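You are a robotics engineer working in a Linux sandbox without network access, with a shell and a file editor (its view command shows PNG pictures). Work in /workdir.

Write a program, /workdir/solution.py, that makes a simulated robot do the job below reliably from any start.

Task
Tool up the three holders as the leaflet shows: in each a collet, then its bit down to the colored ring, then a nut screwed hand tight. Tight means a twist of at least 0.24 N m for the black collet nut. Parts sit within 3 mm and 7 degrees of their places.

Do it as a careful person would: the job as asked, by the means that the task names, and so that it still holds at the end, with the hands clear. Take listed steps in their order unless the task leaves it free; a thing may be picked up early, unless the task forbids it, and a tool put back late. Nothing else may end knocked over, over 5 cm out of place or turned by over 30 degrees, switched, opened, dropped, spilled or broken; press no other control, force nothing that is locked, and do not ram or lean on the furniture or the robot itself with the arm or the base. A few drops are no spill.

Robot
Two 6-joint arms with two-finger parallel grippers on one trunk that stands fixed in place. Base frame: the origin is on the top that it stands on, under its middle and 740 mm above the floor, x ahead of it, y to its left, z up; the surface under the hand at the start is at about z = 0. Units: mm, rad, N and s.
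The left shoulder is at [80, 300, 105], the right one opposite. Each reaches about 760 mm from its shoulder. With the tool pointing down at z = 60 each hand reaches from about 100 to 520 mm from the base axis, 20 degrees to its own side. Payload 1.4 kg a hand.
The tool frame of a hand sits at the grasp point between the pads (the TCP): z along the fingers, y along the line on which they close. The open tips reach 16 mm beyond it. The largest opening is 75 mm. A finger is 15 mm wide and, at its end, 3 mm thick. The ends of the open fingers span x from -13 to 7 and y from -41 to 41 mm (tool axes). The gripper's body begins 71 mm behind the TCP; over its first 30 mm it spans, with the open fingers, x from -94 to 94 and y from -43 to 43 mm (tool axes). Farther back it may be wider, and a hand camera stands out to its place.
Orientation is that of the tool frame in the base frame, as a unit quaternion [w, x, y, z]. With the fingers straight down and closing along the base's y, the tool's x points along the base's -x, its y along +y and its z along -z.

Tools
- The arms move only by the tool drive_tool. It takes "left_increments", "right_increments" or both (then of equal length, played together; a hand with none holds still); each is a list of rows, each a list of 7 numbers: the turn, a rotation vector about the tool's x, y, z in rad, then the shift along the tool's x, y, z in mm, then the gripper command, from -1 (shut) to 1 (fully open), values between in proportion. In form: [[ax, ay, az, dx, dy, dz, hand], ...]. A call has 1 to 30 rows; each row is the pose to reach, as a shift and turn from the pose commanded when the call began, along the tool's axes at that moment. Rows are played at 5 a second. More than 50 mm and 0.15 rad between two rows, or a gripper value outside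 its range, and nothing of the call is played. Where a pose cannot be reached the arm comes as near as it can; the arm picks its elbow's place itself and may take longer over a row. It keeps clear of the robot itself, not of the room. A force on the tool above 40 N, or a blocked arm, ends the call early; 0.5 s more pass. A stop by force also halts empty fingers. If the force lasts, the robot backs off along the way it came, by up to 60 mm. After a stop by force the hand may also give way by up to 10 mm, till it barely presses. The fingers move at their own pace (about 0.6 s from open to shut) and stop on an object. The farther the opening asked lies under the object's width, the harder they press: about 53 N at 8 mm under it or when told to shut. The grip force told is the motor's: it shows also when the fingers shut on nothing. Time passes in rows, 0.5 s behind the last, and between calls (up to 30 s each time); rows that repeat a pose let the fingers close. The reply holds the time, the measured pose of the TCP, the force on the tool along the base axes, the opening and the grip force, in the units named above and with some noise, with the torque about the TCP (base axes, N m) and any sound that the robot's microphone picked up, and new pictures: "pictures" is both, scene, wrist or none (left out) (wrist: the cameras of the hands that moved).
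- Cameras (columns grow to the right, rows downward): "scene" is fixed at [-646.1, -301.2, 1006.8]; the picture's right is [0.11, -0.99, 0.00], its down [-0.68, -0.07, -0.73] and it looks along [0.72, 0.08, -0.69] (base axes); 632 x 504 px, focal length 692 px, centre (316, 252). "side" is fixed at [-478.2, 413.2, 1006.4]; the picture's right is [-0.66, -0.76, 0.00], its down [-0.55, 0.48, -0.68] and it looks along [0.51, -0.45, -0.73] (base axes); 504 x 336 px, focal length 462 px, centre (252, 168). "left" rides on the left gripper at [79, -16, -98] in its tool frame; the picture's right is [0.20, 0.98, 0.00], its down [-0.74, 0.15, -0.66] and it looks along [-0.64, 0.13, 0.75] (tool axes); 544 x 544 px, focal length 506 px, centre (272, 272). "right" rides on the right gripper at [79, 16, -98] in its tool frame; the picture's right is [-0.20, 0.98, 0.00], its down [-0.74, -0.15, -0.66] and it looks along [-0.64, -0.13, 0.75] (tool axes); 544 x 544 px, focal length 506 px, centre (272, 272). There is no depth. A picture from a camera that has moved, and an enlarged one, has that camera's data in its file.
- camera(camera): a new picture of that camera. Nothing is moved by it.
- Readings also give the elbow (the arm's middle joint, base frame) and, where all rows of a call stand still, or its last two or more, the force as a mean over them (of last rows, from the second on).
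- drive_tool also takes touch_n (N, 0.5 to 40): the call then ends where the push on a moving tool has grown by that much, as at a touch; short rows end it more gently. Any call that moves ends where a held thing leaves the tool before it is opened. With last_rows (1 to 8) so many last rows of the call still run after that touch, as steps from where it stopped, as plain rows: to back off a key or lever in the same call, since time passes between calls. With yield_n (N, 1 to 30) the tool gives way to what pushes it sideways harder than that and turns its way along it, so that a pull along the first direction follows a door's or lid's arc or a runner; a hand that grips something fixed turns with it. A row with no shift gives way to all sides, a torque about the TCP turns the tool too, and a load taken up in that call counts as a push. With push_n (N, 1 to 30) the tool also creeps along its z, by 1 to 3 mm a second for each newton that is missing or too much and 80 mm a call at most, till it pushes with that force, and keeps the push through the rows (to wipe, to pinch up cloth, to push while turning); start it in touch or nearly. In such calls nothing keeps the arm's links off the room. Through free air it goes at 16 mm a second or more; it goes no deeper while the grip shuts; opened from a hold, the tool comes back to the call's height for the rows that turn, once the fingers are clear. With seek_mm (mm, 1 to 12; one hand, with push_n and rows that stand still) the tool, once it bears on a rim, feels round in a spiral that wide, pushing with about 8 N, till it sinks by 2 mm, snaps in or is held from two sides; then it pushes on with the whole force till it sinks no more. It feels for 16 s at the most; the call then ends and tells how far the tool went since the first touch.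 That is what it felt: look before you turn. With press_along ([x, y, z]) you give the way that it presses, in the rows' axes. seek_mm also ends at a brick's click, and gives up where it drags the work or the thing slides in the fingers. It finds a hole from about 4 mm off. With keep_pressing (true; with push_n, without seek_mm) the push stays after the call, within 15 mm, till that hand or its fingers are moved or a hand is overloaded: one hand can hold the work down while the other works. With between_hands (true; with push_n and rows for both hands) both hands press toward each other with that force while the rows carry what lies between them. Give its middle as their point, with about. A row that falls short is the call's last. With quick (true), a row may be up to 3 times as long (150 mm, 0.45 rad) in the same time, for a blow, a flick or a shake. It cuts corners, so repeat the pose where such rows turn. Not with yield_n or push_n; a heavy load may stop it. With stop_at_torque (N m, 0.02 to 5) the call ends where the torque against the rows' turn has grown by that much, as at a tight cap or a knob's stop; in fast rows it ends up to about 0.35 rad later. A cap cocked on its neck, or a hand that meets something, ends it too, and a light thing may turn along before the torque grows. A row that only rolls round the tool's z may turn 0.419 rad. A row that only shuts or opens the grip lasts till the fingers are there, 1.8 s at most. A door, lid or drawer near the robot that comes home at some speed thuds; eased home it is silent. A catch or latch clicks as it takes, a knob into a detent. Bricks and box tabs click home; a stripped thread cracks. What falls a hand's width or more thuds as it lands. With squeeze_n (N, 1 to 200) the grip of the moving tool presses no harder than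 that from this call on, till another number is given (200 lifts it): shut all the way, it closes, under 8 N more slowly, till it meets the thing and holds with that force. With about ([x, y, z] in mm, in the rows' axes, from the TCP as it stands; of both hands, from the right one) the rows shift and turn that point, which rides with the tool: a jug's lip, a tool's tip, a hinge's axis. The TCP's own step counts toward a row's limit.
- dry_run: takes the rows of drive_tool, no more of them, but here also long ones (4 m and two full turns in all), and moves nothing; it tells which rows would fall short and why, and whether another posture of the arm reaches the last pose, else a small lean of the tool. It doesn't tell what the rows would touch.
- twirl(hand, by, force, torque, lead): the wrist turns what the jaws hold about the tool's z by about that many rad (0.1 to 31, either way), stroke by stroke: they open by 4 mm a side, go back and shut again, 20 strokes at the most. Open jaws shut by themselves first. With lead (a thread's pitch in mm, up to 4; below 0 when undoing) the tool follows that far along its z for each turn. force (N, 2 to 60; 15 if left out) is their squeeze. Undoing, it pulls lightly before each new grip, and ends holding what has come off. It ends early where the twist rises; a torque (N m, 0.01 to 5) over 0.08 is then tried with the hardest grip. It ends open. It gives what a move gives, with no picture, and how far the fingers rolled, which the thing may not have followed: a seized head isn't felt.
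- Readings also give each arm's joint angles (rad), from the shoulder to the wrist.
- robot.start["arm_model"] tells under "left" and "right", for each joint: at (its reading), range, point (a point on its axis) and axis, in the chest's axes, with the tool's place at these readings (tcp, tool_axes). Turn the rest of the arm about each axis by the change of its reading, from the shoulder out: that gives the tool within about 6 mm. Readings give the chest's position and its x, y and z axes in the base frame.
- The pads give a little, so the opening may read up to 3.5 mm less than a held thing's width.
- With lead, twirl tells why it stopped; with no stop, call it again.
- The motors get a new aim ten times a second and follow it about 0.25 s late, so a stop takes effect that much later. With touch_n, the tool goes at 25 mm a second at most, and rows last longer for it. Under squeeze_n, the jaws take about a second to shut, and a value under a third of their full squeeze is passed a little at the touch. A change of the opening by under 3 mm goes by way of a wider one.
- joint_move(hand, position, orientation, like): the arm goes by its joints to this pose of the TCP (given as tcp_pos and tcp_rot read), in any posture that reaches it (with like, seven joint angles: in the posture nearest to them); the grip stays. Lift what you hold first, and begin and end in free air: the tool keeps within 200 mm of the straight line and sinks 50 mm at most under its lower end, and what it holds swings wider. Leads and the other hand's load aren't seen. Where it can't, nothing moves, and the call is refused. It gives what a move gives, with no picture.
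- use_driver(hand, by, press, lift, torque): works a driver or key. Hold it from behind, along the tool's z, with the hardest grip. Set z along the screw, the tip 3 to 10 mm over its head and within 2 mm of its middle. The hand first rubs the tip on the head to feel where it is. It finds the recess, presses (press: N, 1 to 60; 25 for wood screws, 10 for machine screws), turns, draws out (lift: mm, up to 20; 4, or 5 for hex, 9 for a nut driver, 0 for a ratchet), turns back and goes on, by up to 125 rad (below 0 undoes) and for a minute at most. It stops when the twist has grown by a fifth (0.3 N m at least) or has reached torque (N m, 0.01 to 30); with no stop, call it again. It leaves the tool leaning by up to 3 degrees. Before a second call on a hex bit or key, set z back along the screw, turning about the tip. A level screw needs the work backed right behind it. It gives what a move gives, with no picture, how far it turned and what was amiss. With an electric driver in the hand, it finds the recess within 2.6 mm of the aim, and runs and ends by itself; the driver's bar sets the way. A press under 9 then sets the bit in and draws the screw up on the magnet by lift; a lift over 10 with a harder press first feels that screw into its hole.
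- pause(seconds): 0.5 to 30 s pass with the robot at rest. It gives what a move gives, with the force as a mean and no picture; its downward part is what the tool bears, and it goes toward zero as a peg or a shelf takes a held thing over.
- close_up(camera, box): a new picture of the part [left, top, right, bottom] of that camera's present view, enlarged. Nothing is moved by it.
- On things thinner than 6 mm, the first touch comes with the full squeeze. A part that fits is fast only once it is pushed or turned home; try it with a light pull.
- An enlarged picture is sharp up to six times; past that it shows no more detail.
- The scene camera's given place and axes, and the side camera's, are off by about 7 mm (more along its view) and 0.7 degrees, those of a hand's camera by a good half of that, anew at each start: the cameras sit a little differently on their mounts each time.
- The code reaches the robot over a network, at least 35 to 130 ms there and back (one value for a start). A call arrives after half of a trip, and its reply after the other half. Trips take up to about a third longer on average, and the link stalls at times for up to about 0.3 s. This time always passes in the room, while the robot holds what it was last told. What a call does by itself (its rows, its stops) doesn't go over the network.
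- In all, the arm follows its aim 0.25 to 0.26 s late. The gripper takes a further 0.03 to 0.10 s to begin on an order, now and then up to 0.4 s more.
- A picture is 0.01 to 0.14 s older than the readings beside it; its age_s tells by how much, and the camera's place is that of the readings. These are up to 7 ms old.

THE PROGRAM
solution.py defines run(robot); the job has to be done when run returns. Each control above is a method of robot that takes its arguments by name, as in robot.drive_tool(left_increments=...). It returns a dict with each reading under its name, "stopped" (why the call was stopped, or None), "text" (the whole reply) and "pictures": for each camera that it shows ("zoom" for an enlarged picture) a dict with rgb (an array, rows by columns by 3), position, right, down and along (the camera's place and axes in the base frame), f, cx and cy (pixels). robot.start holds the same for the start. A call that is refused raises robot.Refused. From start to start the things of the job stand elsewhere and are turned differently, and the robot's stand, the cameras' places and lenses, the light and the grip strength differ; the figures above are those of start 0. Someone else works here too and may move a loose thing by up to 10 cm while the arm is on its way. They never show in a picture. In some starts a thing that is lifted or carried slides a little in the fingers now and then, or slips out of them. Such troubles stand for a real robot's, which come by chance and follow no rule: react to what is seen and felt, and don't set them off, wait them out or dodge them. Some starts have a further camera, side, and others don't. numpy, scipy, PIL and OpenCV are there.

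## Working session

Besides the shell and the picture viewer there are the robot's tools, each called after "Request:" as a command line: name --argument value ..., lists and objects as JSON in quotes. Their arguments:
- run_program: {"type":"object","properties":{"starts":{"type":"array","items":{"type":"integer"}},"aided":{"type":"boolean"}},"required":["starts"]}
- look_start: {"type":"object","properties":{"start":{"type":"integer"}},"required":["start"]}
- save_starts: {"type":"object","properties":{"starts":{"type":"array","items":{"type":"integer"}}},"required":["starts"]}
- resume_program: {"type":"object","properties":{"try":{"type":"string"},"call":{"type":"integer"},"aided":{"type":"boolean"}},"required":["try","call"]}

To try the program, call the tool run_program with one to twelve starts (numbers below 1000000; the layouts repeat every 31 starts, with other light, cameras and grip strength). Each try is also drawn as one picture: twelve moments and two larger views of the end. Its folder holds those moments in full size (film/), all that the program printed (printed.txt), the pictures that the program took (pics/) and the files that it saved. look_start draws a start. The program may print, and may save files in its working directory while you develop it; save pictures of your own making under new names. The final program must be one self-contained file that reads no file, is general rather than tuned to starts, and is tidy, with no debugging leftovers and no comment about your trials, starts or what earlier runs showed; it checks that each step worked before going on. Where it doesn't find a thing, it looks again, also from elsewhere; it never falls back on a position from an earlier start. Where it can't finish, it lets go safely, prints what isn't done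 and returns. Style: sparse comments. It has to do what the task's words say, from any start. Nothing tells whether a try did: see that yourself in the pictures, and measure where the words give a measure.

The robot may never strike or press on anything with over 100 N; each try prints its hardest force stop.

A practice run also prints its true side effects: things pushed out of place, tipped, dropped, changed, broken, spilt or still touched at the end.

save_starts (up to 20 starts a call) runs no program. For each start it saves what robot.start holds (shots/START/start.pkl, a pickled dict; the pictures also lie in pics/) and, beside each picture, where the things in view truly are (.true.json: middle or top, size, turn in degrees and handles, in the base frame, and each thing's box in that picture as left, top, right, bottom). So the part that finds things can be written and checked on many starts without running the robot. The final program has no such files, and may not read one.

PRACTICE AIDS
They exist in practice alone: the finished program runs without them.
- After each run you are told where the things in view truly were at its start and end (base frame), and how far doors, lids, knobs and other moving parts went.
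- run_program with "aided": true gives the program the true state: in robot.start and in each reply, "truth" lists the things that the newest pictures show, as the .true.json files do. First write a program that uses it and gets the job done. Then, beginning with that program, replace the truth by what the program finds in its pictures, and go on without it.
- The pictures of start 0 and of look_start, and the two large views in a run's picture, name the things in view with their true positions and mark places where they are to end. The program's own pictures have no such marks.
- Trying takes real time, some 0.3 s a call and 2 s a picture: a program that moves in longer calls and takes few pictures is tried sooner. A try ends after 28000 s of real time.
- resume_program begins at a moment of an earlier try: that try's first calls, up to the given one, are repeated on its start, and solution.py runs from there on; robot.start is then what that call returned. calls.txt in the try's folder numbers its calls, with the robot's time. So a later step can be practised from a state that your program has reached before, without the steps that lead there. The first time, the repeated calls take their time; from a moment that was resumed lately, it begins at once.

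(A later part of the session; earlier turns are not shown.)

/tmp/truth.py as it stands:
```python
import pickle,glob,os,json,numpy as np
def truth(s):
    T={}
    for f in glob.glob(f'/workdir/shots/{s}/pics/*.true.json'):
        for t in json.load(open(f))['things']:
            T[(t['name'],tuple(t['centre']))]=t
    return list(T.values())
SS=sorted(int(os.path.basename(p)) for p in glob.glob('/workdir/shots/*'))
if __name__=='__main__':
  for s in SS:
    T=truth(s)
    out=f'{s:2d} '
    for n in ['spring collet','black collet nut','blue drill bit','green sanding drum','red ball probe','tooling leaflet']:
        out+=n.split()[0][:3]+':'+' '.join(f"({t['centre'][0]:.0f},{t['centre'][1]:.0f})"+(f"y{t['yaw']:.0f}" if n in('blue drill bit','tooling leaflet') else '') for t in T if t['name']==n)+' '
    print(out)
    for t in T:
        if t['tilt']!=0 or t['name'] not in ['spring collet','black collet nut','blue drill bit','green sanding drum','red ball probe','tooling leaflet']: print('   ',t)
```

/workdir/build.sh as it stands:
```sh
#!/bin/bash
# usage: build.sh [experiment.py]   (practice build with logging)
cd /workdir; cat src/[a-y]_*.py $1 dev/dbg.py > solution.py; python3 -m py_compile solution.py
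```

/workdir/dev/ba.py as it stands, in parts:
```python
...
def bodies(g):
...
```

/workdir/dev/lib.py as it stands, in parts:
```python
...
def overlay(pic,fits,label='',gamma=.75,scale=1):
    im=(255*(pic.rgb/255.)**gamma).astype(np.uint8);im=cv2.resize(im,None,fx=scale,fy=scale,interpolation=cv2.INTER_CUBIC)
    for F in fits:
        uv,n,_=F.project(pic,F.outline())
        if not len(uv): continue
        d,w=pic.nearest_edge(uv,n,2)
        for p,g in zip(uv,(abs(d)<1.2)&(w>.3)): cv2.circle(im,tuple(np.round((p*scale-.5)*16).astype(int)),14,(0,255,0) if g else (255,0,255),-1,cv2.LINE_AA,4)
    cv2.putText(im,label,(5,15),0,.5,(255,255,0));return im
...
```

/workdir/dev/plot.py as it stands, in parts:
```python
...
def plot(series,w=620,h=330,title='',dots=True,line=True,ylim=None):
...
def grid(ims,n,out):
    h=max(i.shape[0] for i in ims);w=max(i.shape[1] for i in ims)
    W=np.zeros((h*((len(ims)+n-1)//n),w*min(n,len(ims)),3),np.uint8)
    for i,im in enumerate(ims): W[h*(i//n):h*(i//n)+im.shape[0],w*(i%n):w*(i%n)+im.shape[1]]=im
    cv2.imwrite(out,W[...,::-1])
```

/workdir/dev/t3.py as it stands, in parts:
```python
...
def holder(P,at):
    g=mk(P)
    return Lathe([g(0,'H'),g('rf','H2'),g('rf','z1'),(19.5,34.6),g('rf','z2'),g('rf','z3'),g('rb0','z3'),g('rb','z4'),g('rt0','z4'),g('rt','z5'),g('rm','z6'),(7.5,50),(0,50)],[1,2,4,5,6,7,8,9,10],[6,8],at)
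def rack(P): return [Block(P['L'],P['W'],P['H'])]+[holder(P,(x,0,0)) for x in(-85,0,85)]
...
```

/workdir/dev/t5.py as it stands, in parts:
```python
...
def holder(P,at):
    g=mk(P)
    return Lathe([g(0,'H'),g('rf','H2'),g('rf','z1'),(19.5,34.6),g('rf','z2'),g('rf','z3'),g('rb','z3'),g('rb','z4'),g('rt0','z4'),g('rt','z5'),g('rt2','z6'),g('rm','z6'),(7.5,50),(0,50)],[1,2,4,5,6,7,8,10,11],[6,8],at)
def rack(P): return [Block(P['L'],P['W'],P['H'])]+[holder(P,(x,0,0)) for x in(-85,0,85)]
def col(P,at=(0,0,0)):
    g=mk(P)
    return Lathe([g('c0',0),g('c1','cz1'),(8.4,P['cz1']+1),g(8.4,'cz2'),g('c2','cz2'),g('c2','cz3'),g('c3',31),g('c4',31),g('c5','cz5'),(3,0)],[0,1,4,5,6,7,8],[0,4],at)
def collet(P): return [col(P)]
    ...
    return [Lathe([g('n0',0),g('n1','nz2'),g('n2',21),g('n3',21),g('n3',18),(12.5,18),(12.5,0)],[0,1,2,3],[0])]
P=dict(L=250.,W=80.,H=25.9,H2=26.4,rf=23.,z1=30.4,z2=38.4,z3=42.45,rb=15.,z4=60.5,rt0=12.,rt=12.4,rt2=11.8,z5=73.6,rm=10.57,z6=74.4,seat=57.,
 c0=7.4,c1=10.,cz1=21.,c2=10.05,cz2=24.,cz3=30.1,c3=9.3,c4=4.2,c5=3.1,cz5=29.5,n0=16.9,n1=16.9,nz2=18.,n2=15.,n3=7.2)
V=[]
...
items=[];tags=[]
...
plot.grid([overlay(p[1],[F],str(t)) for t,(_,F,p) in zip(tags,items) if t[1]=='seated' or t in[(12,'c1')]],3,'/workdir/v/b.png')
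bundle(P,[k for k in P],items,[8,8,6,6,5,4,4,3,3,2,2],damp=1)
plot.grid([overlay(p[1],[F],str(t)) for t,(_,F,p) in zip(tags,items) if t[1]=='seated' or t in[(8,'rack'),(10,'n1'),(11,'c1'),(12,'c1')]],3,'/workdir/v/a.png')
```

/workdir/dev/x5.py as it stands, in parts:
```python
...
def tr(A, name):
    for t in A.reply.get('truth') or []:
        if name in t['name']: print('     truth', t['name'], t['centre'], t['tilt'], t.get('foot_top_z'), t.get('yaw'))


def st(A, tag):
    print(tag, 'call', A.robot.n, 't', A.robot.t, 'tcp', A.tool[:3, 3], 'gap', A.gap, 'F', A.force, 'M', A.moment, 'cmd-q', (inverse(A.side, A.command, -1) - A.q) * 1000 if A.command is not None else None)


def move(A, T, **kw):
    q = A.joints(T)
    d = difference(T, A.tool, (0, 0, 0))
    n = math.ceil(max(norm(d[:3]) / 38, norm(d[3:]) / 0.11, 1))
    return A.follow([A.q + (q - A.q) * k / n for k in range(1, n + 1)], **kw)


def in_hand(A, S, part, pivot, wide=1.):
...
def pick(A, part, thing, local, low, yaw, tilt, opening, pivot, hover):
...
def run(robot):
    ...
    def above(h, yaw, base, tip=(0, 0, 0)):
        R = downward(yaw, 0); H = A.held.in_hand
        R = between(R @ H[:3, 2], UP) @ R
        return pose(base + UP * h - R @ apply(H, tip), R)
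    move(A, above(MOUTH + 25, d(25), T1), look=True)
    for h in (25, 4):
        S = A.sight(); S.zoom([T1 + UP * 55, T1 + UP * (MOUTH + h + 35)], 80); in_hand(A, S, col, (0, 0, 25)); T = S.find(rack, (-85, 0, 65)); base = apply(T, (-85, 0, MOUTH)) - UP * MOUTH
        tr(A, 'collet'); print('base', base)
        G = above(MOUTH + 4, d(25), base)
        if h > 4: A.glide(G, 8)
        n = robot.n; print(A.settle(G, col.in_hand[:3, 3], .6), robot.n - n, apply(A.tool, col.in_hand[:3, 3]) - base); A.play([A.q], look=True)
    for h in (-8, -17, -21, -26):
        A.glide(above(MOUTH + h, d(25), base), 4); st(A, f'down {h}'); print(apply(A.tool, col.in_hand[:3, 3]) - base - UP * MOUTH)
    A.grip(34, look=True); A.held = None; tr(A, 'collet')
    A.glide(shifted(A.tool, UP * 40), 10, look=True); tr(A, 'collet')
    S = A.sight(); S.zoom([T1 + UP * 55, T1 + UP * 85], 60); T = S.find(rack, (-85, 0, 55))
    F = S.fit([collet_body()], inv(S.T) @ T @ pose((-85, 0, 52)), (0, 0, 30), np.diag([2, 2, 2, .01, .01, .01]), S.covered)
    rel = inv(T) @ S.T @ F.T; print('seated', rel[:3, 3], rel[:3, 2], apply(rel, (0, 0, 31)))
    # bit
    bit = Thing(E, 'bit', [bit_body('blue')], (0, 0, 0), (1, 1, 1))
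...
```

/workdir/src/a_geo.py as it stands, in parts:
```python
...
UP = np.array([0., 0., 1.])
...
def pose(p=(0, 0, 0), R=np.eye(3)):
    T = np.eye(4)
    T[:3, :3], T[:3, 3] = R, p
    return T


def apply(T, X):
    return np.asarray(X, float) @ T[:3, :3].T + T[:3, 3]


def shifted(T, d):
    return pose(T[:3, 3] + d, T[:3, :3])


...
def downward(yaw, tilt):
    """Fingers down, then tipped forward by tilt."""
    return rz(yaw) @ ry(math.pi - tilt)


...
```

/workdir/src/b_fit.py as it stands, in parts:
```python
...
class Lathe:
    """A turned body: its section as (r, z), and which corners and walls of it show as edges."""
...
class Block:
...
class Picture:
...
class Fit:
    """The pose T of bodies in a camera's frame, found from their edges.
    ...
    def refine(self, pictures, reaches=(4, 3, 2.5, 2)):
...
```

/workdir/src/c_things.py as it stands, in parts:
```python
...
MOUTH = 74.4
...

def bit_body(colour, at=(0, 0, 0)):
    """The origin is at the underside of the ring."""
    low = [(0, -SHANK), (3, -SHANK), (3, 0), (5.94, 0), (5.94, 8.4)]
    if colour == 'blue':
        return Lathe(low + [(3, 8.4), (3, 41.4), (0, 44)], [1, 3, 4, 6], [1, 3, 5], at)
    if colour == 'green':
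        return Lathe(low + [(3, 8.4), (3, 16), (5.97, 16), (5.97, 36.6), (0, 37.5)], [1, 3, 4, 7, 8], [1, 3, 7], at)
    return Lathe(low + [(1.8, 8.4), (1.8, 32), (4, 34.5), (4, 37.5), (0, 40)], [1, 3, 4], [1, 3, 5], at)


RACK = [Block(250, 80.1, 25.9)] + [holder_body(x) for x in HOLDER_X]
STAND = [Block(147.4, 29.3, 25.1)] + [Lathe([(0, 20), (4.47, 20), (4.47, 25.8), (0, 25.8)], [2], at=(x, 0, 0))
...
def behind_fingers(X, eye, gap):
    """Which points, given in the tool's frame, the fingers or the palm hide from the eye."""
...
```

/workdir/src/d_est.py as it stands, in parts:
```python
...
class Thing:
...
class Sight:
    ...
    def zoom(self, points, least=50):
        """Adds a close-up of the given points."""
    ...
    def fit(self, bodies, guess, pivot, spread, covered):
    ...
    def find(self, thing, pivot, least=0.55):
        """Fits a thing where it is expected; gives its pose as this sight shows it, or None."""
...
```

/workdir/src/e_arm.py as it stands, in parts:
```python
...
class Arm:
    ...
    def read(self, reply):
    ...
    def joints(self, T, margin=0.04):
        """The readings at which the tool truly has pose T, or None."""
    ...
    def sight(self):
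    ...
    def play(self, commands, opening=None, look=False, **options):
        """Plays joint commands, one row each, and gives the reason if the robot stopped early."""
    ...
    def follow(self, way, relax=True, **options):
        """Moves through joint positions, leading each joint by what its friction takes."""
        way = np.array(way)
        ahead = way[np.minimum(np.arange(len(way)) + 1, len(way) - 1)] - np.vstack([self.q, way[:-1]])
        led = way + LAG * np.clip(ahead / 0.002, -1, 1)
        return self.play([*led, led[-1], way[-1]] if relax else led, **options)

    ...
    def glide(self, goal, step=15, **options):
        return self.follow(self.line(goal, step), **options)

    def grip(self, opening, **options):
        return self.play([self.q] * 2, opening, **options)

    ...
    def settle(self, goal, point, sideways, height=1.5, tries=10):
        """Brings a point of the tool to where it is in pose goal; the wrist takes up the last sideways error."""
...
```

View /workdir/v/a.png

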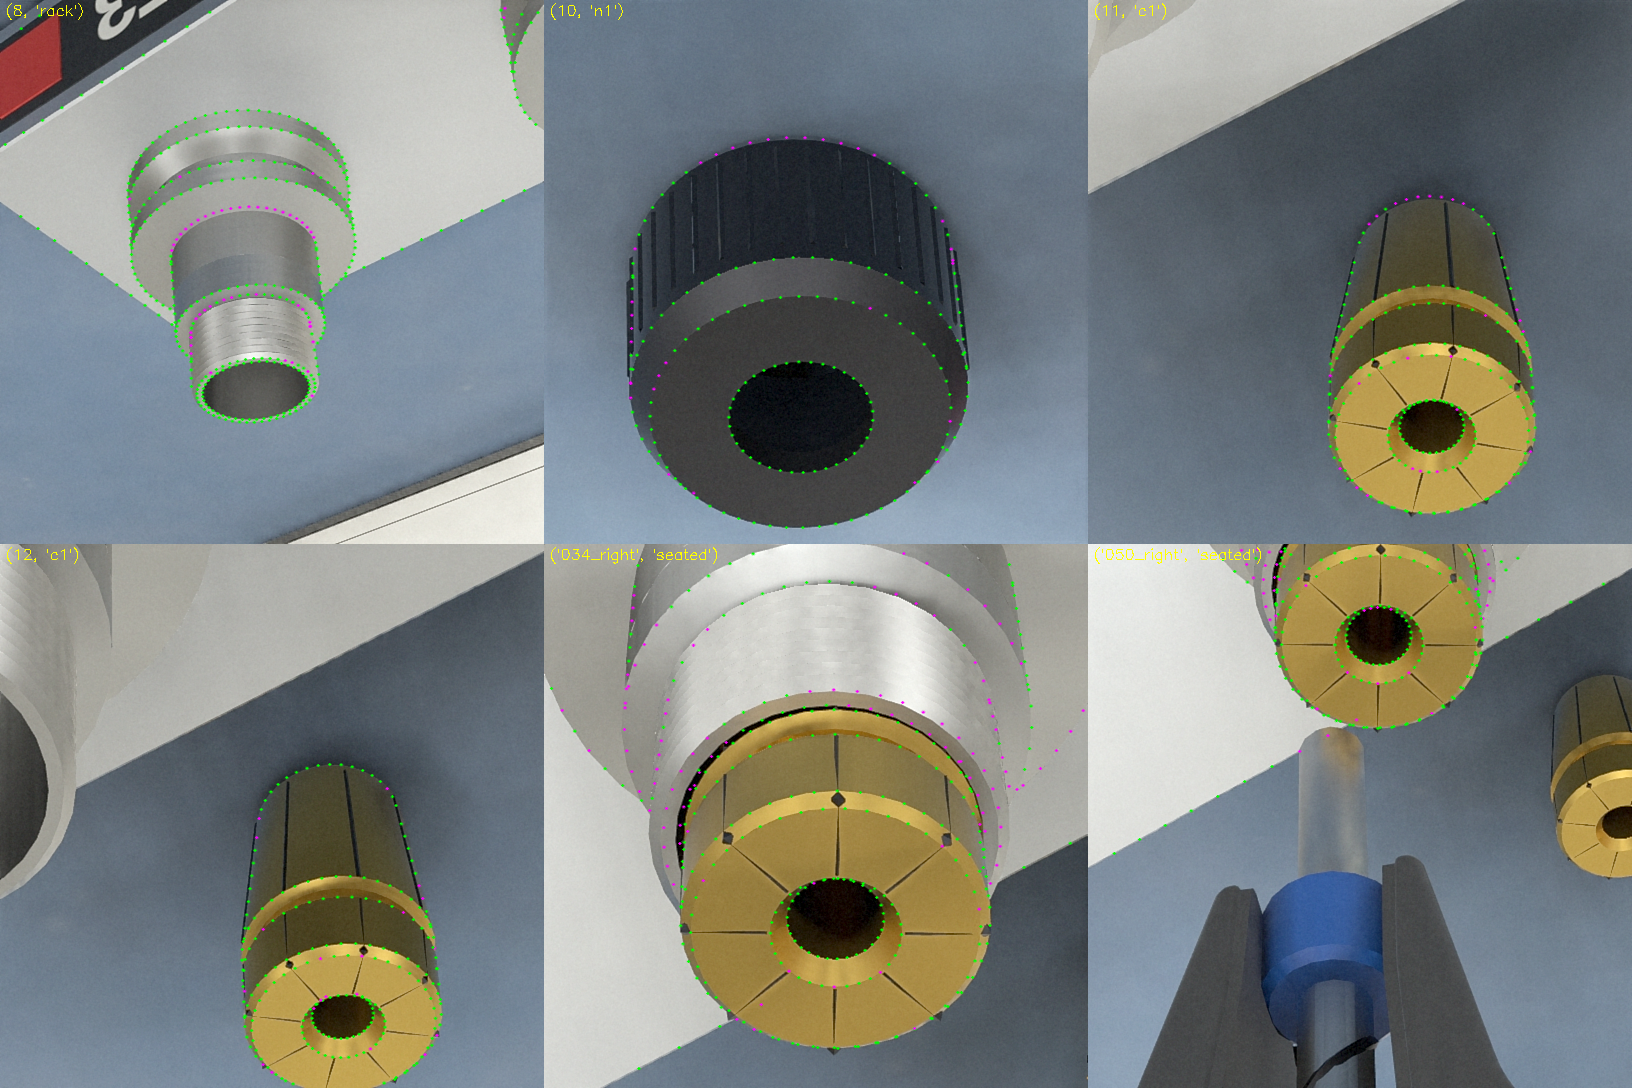

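```bash
cd /workdir && python3 - <<'E'
import sys; sys.path.insert(0,'/tmp')
from truth import *
import collections
D=collections.defaultdict(list)
for s in SS:
    for t in truth(s): D[t['name']].append(t['size']+t['foot_top_z']+[t['centre'][2]])
for k,v in D.items(): print(k,np.mean(v,0).round(2),np.min(v,0),np.max(v,0))
E
cd dev && python3 - <<'E'
s=open('t5.py').read()
s=s.replace("g('c3',31),g('c4',31)","g('c3','ch'),g('c4','ch')").replace("seat=57.,","seat=54.3,ch=31.,cx=-82.2,cy=77.9,cz=0.,rb0=14.6,")
s=s.replace("g('rb','z3')","g('rb0','z3')")
s=s.replace("def rack(P): return [Block(P['L'],P['W'],P['H'])]+","def rack(P): return [Block(P['L'],P['W'],P['H']),col(P,(P['cx'],P['cy'],P['cz']))]+")
s=s.replace("c0=7.4,c1=10.,cz1=21.,c2=10.05,cz2=24.,cz3=30.1,c3=9.3,c4=4.2,c5=3.1,cz5=29.5","c0=7.7,c1=10.25,cz1=20.3,c2=10.25,cz2=23.4,cz3=30.1,c3=9.6,c4=4.3,c5=3.2,cz5=29.4").replace("rt2=11.8","rt2=11.7")
s=s.replace("[8,8,6,6,5,4,4,3,3,2,2],damp=1","[8,8,6,6,5,5,5,4,4,4,4,3,3,3,3,3,2,2,2],damp=.2")
open('t5.py','w').write(s)
E
time python3 t5.py
```

```text
spring collet [21.   20.   31.    0.   31.01 16.  ] [21. 20. 31.  0. 31. 16.] [21. 20. 31.  0. 32. 16.]
blue drill bit [12. 12. 68.  2. 70. 36.] [12. 12. 68.  2. 70. 36.] [12. 12. 68.  2. 70. 36.]
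green sanding drum [12. 12. 62.  2. 64. 33.] [12. 12. 62.  2. 64. 33.] [12. 12. 62.  2. 64. 33.]
red ball probe [12. 12. 64.  2. 66. 34.] [12. 12. 64.  2. 66. 34.] [12. 12. 64.  2. 66. 34.]
black collet nut [35. 35. 21.  0. 21. 11.] [35. 35. 21.  0. 21. 11.] [35. 35. 21.  0. 21. 11.]
tooling leaflet [420.   193.   265.     0.   272.62 136.81] [420. 193. 265.   0. 265. 133.] [420. 193. 265.   0. 359. 180.]
0.7425045
0.71283054
8 0.728 0.63 0.901
8 0.736 0.66 1.387
6 0.774 0.71 0.702
6 0.785 0.72 0.308
5 0.826 0.77 0.237
5 0.844 0.76 0.137
5 0.843 0.76 0.056
4 0.854 0.76 0.056
4 0.852 0.76 0.028
4 0.854 0.76 0.048
4 0.855 0.75 0.021
3 0.859 0.76 0.04
3 0.858 0.74 0.012
3 0.857 0.74 0.005
3 0.858 0.74 0.012
3 0.858 0.75 0.008
2 0.862 0.73 0.064
2 0.861 0.74 0.046
2 0.858 0.73 0.027
{'L': (249.91, 0.04), 'W': (80.1, 0.01), 'H': (25.93, 0.05), 'H2': (26.47, 0.05), 'rf': (22.97, 0.0), 'z1': (30.39, 0.05), 'z2': (38.44, 0.05), 'z3': (42.48, 0.05), 'rb': (15.02, 0.0), 'z4': (60.53, 0.05), 'rt0': (11.97, 0.01), 'rt': (12.68, 0.06), 'rt2': (10.57, 0.0), 'z5': (73.58, 1.12), 'rm': (10.57, 0.0), 'z6': (74.42, 0.05), 'seat': (54.66, 0.06), 'ch': (30.29, 0.04), 'cx': (-81.9, 0.01), 'cy': (78.05, 0.04), 'cz': (-2.9, 0.07), 'rb0': (14.69, 0.01), 'c0': (7.85, 0.01), 'c1': (10.28, 0.01), 'cz1': (19.68, 0.04), 'c2': (10.27, 0.0), 'cz2': (22.68, 0.04), 'cz3': (29.36, 0.04), 'c3': (9.58, 0.0), 'c4': (4.33, 0.0), 'c5': (3.21, 0.0), 'cz5': (28.68, 0.04), 'n0': (17.25, 0.04), 'n1': (17.52, 0.03), 'nz2': (17.9, 0.02), 'n2': (15.53, 0.03), 'n3': (7.44, 0.02)}
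[0.87 0.81 0.88 0.83 0.89 0.92 0.88 0.86 0.82 0.91 0.88 0.86 0.75 0.89 0.82 0.88]
real	0m27.406s
user	0m46.369s
sys	0m0.350s
```

View /workdir/v/a.png

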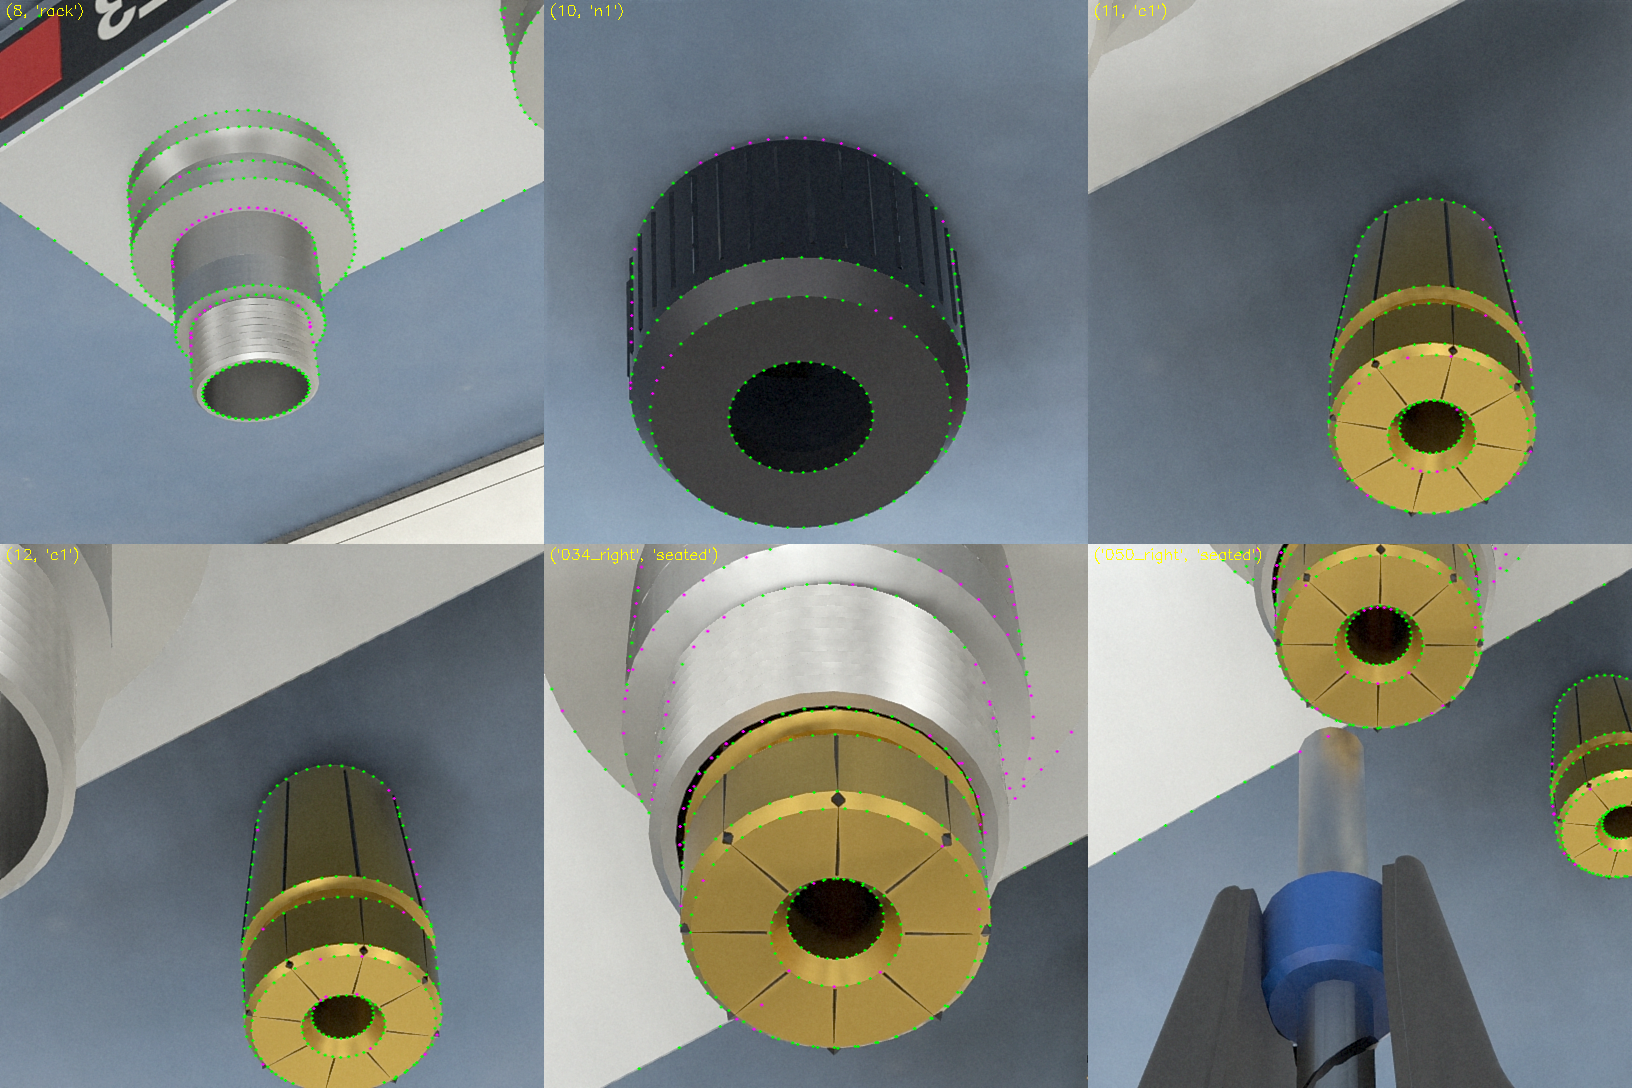

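```bash
cd /workdir && python3 - <<'E'
s=open('src/c_things.py').read()
a=s.index('MOUTH = ');b=s.index('def bit_body')
s=s[:a]+'''MOUTH = 78.0
SEATED = 57.5
COLLET = 31.0
NUT = 21.0
RING_IN_STAND = 26.3
COLOURS = ('blue', 'green', 'red')
HOLDER_X = (-85, 0, 85)
BIT_X = {'blue': 0, 'green': 50, 'red': -50}
BIT_TOP = {'blue': 44, 'green': 37.5, 'red': 40}
SHANK = 24.3


def holder_body(x):
    return Lathe([(0, 29), (23, 30), (23, 34), (19.5, 38), (23, 42), (23, 46), (14.6, 46), (15, 64.05), (11.95, 64.05),
                  (12.5, 77.1), (11.7, MOUTH), (10.57, MOUTH), (7.5, 54), (0, 54)], [1, 2, 4, 5, 6, 7, 8, 10, 11],
                 [6, 8], (x, 0, 0))


def collet_body(at=(0, 0, 0)):
    return Lathe([(7.85, 0.7), (10.28, 20.4), (8.4, 21.4), (8.4, 23.4), (10.27, 23.4), (10.27, 30.07), (9.58, COLLET),
                  (4.33, COLLET), (3.21, 29.4), (3.2, 0)], [0, 1, 4, 5, 6, 7, 8], [0, 4], at)


def nut_body(at=(0, 0, 0)):
    return Lathe([(17.3, 0.4), (17.5, 17.9), (15.5, NUT), (7.45, NUT), (7.45, 18), (12.6, 18), (12.6, 0)],
                 [0, 1, 2, 3], [0], at)


'''+s[b:]
s=s.replace("Block(250, 80.1, 25.9)","Block(250, 80.1, 29.5)")
open('src/c_things.py','w').write(s)
E
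cat > dev/t6.py <<'E'
from lib import *
V=[]
for l in pickle.load(open('/workdir/runs/009_start1/log.pkl','rb')):
    S=l['r'].get('pictures',{})
    if l['tag']=='look': V.append(dict(pics=[Picture(S['right'])],r=l['r']))
    elif l['tag']=='finger': break
    elif 'zoom' in S: V[-1]['pics'].append(Picture(S['zoom']))
MT=np.array([[-0.2,-0.74,-0.64,75.61],[0.98,-0.15,-0.13,18.63],[0,-0.66,0.75,-91.22],[0,0,0,1]])
def cover(gap): return lambda Y: behind_fingers(apply(MT,Y),MT[:3,3],gap)
_,old=pickle.load(open('/tmp/t3.pkl','rb'));ims=[]
for (k,name),T in old:
    if name!='rack' or k not in (0,2,3,6,7,8): continue
    F=Fit(RACK,T@pose((0,0,-3.55)),(0,0,60),np.diag([2,2,3,.02,.02,.02]),cover(75)).refine(V[k]['pics'],(4,3,2));print(F.score)
    ims.append(overlay(V[k]['pics'][0],[F]))
plot.grid(ims,3,'/workdir/v/a.png')
E
cd dev; python3 t6.py
```

```text
0.8312799
0.8384665
0.7971145
0.7979613
0.79222697
0.8645357
```

View /workdir/v/a.png

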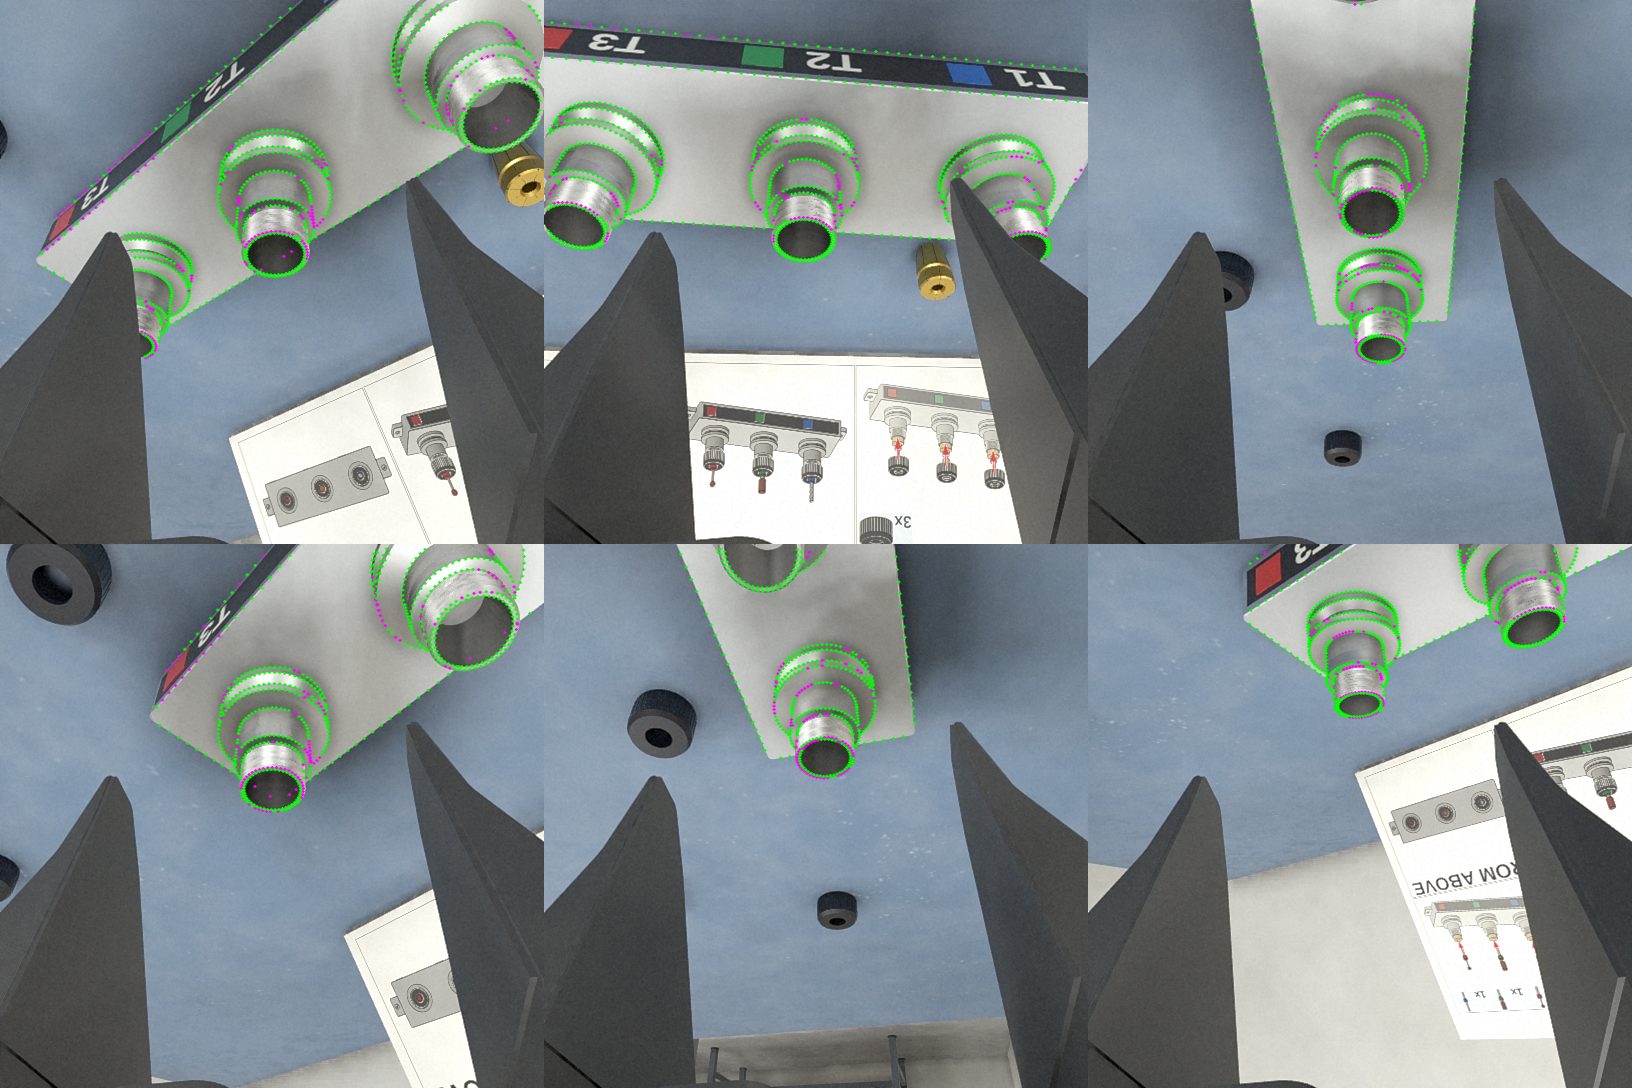

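```bash
cd /workdir && python3 - <<'E'
s=open('dev/x5.py').read()
a=s.index("    for h in (-8, -17, -21, -26):")
s=s[:a]+'''    for h in (-17, -24):
        A.glide(above(MOUTH + h, d(25), base), 4); st(A, f'down {h}'); print(apply(A.tool, col.in_hand[:3, 3]) - base - UP * MOUTH)
    A.grip(34); A.held = None
    A.glide(shifted(A.tool, UP * 40), 10, look=True); tr(A, 'collet')
    rack.bodies.append(collet_body((-85, 0, SEATED)))
    def local(S, bodies, z):
        T = S.find(rack, (-85, 0, z))
        F = S.fit(bodies, inv(S.T) @ T @ pose((-85, 0, 0)), (0, 0, z), np.diag([.7, .7, .7, .003, .003, .003]), S.covered)
        rel = inv(T) @ S.T @ F.T; print('local', apply(rel, (0, 0, z)), rel[:3, 2])
        return apply(S.T @ F.T, (0, 0, z)) - UP * z
    S = A.sight(); S.zoom([T1 + UP * 55, T1 + UP * 85], 60); local(S, [holder_body(0), collet_body((0, 0, SEATED))][1:], 88)
    # bit
    bit = Thing(E, 'bit', [bit_body('blue')], (0, 0, 0), (1, 1, 1))
    move(A, pose((290, -60, 140), downward(d(55), d(8))))
    pick(A, bit, stand, (0, 0, RING_IN_STAND), 1.5, d(55), d(8), 36, (0, 0, 5), [85, 45])
    A.glide(shifted(A.tool, UP * 35), 4); st(A, 'lift')
    A.glide(shifted(A.tool, UP * 60), 15)
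    tip = (0, 0, -SHANK); top = SEATED + COLLET
    move(A, above(top + 15, d(25), T1, tip), look=True)
    for h in (15, 3):
        S = A.sight(); S.zoom([T1 + UP * 75, T1 + UP * (top + h + 45)], 70); in_hand(A, S, bit, (0, 0, -10)); tr(A, 'drill')
        base = local(S, [collet_body((0, 0, SEATED))], 88); print('base', base)
        G = above(top + 3, d(25), base, tip); pt = apply(bit.in_hand, tip)
        if h > 4: A.glide(G, 5)
        n = robot.n; print(A.settle(G, pt, .4), robot.n - n, apply(A.tool, pt) - base); A.play([A.q], look=True)
    for h in (-6, -15, -23, -28):
        A.glide(above(top + h, d(25), base, tip), 2, look=True); st(A, f'down {h}'); print(apply(A.tool, pt) - base - UP * top); tr(A, 'drill')
    A.grip(30); A.held = None
    A.glide(shifted(A.tool, UP * 60), 10, look=True); tr(A, 'drill'); tr(A, 'collet')
    rack.bodies.append(bit_body('blue', (-85, 0, top)))
    S = A.sight(); S.zoom([T1 + UP * 65, T1 + UP * 135], 60); local(S, [bit_body('blue', (0, 0, top))], 100)
    # nut
    move(A, pose((370, -300, 150), downward(d(0), d(12))))
    pick(A, nut, nut, (0, 0, 0), 4, d(0), d(8), 60, (0, 0, 15), [70, 28])
    A.glide(shifted(shifted(A.tool, UP * 150), (-70, 30, 0)), 20)
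    move(A, above(top + 44 + 12, d(25), T1), look=True)
    for h in (12, -15):
        S = A.sight(); S.zoom([T1 + UP * 75, T1 + UP * (top + 44 + h + 25)], 70); in_hand(A, S, nut, (0, 0, 15)); tr(A, 'nut')
        base = local(S, [collet_body((0, 0, SEATED)), bit_body('blue', (0, 0, top))], 100); print('base', base)
        G = above(top + 44 - 15, d(25), base); pt = apply(nut.in_hand, (0, 0, 19))
        if h > 4: A.glide(G, 5)
        n = robot.n; print(A.settle(G, pt, .6), robot.n - n, apply(A.tool, pt) - base); A.play([A.q], look=True)
    for h in (92, 80, 75, 71):
        A.glide(above(h, d(25), base), 3, look=True); st(A, f'down {h}'); print(apply(A.tool, nut.in_hand[:3, 3]) - base); tr(A, 'nut')
    S = A.sight(); S.zoom([T1 + UP * 60, T1 + UP * 110], 70)
    def arc(z, y0, y1):
        n = math.ceil(abs(y1 - y0) / .12)
        return [A.joints(above(z, y0 + (y1 - y0) * k / n, base), -.02) for k in range(1, n + 1)]
    def nz(): return (apply(A.tool, nut.in_hand[:3, 3]) - base)
    y = d(25)
    for k in range(16):
        z = nz()[2]
        r = A.follow(arc(z - 3, y, d(-55)), relax=False, stop_at_torque=.3); st(A, f'stroke {k} {r}'); print(nz(), 'q6', A.q[5])
        if r: break
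        A.grip(46, look=True); tr(A, 'nut')
        z = nz()[2]; y = d(105)
        A.follow(arc(z, d(-55), y)); print('   back', nz()); A.grip(0); st(A, 'grip')
    A.play([A.q], look=True); tr(A, 'nut'); pickle.dump((E.x, A.mount, nut.in_hand, base), open('state.pkl', 'wb'))
'''
s=s.replace("if name in t['name']:","if name in t['name'] and (t['centre'][2] > 25 or 'drill' in name):")
open('dev/x6.py','w').write(s)
E
./build.sh dev/x6.py
```

```text
(no output)
```

Request:
run_program --starts '[1]' --aided true

```text
start 1: the program ran to its end; ended at 251 s after 131 calls; force stops 0; side effects: th nut1 is still touched; th drill is still touched; picture: runs/011_start1/film.png
truly, at the start (base frame, mm): spring collet middle [130.0, -86.0, 16.0], turned -122.0 degrees; spring collet middle [414.0, -106.0, 16.0], turned 51.0 degrees; spring collet middle [380.0, 10.0, 16.0], turned 4.0 degrees; blue drill bit middle [262.0, 7.0, 36.0], turned -45.0 degrees; green sanding drum middle [297.0, -28.0, 33.0], turned -45.0 degrees; red ball probe middle [226.0, 42.0, 34.0], turned -45.0 degrees; black collet nut middle [622.0, -486.0, 11.0], turned -136.0 degrees; black collet nut middle [422.0, -361.0, 11.0], turned -4.0 degrees; black collet nut middle [482.0, -562.0, 11.0], turned -95.0 degrees; tooling leaflet middle [629.0, -22.0, 133.0], turned -42.0 degrees
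truly, at the end (base frame, mm): spring collet middle [357.0, -159.0, 73.0], turned 148.0 degrees; spring collet middle [414.0, -106.0, 16.0], turned 51.0 degrees; spring collet middle [380.0, 10.0, 16.0], turned 4.0 degrees; blue drill bit middle [357.0, -159.0, 98.0], turned 122.0 degrees; green sanding drum middle [297.0, -28.0, 33.0], turned -45.0 degrees; red ball probe middle [226.0, 42.0, 34.0], turned -45.0 degrees; black collet nut middle [622.0, -486.0, 11.0], turned -136.0 degrees; black collet nut middle [357.0, -159.0, 81.0], turned 3.0 degrees; black collet nut middle [482.0, -562.0, 11.0], turned -95.0 degrees; tooling leaflet middle [629.0, -22.0, 133.0], turned -42.0 degrees
0.02] cmd-q [-0.2   0.03 -0.11  4.01 -0.03  0.2 ]
stroke 5 None call 113 t 192.1 tcp [ 356.02 -158.78   72.08] gap 32.8 F [5.9 3.1 2.3] M [-0.12 -0.02  0.12] cmd-q [ -8.85 -22.45  27.91   7.52  12.08  44.38]
[-0.01 -0.49 51.8 ] q6 1.3538652213553608
     truth black collet nut [357.0, -159.0, 84.0] 0 [73.0, 94.0] -133.0
   back [ 0.66 -2.4  47.83]
grip call 116 t 199.8 tcp [ 357.46 -162.55   68.16] gap 33.1 F [0.7 0.7 1.1] M [-0.01  0.06 -0.03] cmd-q [ 1.81 -0.29  0.34 -0.62 -1.96 -0.12]
stroke 6 None call 117 t 207.3 tcp [ 355.11 -157.84   68.07] gap 33.1 F [4.5 3.7 2.8] M [ 0.1  -0.16  0.2 ] cmd-q [ -9.4  -12.7   16.61  16.55  17.75  38.11]
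[-0.81  0.62 47.79] q6 1.360289067289972
     truth black collet nut [357.0, -159.0, 83.0] 0 [73.0, 94.0] 69.0
   back [ 1.08 -1.42 47.89]
grip call 120 t 215.5 tcp [ 357.05 -161.52   68.31] gap 33.1 F [ 0.9 -0.4 -0.1] M [-0.01  0.08  0.05] cmd-q [ 1.45  0.31  0.11 -2.83 -0.24  0.04]
stroke 7 None call 121 t 221.7 tcp [ 355.42 -157.91   68.12] gap 33.1 F [8.  4.6 3.9] M [-0.37  0.63  0.18] cmd-q [ -8.27 -18.44  22.93  11.5   19.09  42.55]
[-0.6   0.54 47.84] q6 1.3558493199791062
     truth black collet nut [357.0, -159.0, 83.0] 0 [72.0, 93.0] -89.0
   back [ 1.46 -1.62 47.87]
grip call 124 t 229.4 tcp [ 357.26 -161.78   68.19] gap 32.4 F [-1.9 -2.   1.1] M [-0.03 -0.13 -0.01] cmd-q [ 1.55 -0.1   0.23 -3.89  0.19  1.19]
stroke 8 None call 125 t 236.4 tcp [ 355.49 -158.3    68.01] gap 32.4 F [7.5 4.  3.8] M [-0.31  0.58  0.17] cmd-q [-10.77 -15.01  19.4   16.32  12.6   49.41]
[-0.4   0.05 47.73] q6 1.3489966058330025
     truth black collet nut [357.0, -159.0, 82.0] 0 [71.0, 92.0] 113.0
   back [ 2.17 -0.9  47.91]
grip call 128 t 244.6 tcp [ 357.35 -161.78   68.32] gap 33.1 F [2.6 1.1 2.3] M [-0.18  0.32 -0.01] cmd-q [ 2.82  0.43 -0.1  -6.46  0.31 -1.9 ]
  !! 129 drive_tool stopped in row 18 (right hand): the torque grew by the amount asked; the commanded pose is now the measured one ["right joints allow a turn about the tool's z of: [1.571, -2.793]", 'stopped in row 18 (right hand): the torque grew by the amount asked; the commanded pose is now the measured one']
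stroke 9 stopped in row 18 (right hand): the torque grew by the amount asked; the commanded pose is now the measured one call 129 t 249.4 tcp [ 354.07 -158.93   67.91] gap 32.8 F [-1.6  0.9 -0.1] M [-0.01 -0.11 -0.26] cmd-q None
[-1.71 -0.25 47.63] q6 0.5707212665817839
     truth black collet nut [357.0, -159.0, 81.0] 0 [71.0, 92.0] 3.0
calls 131 time 250.9
```

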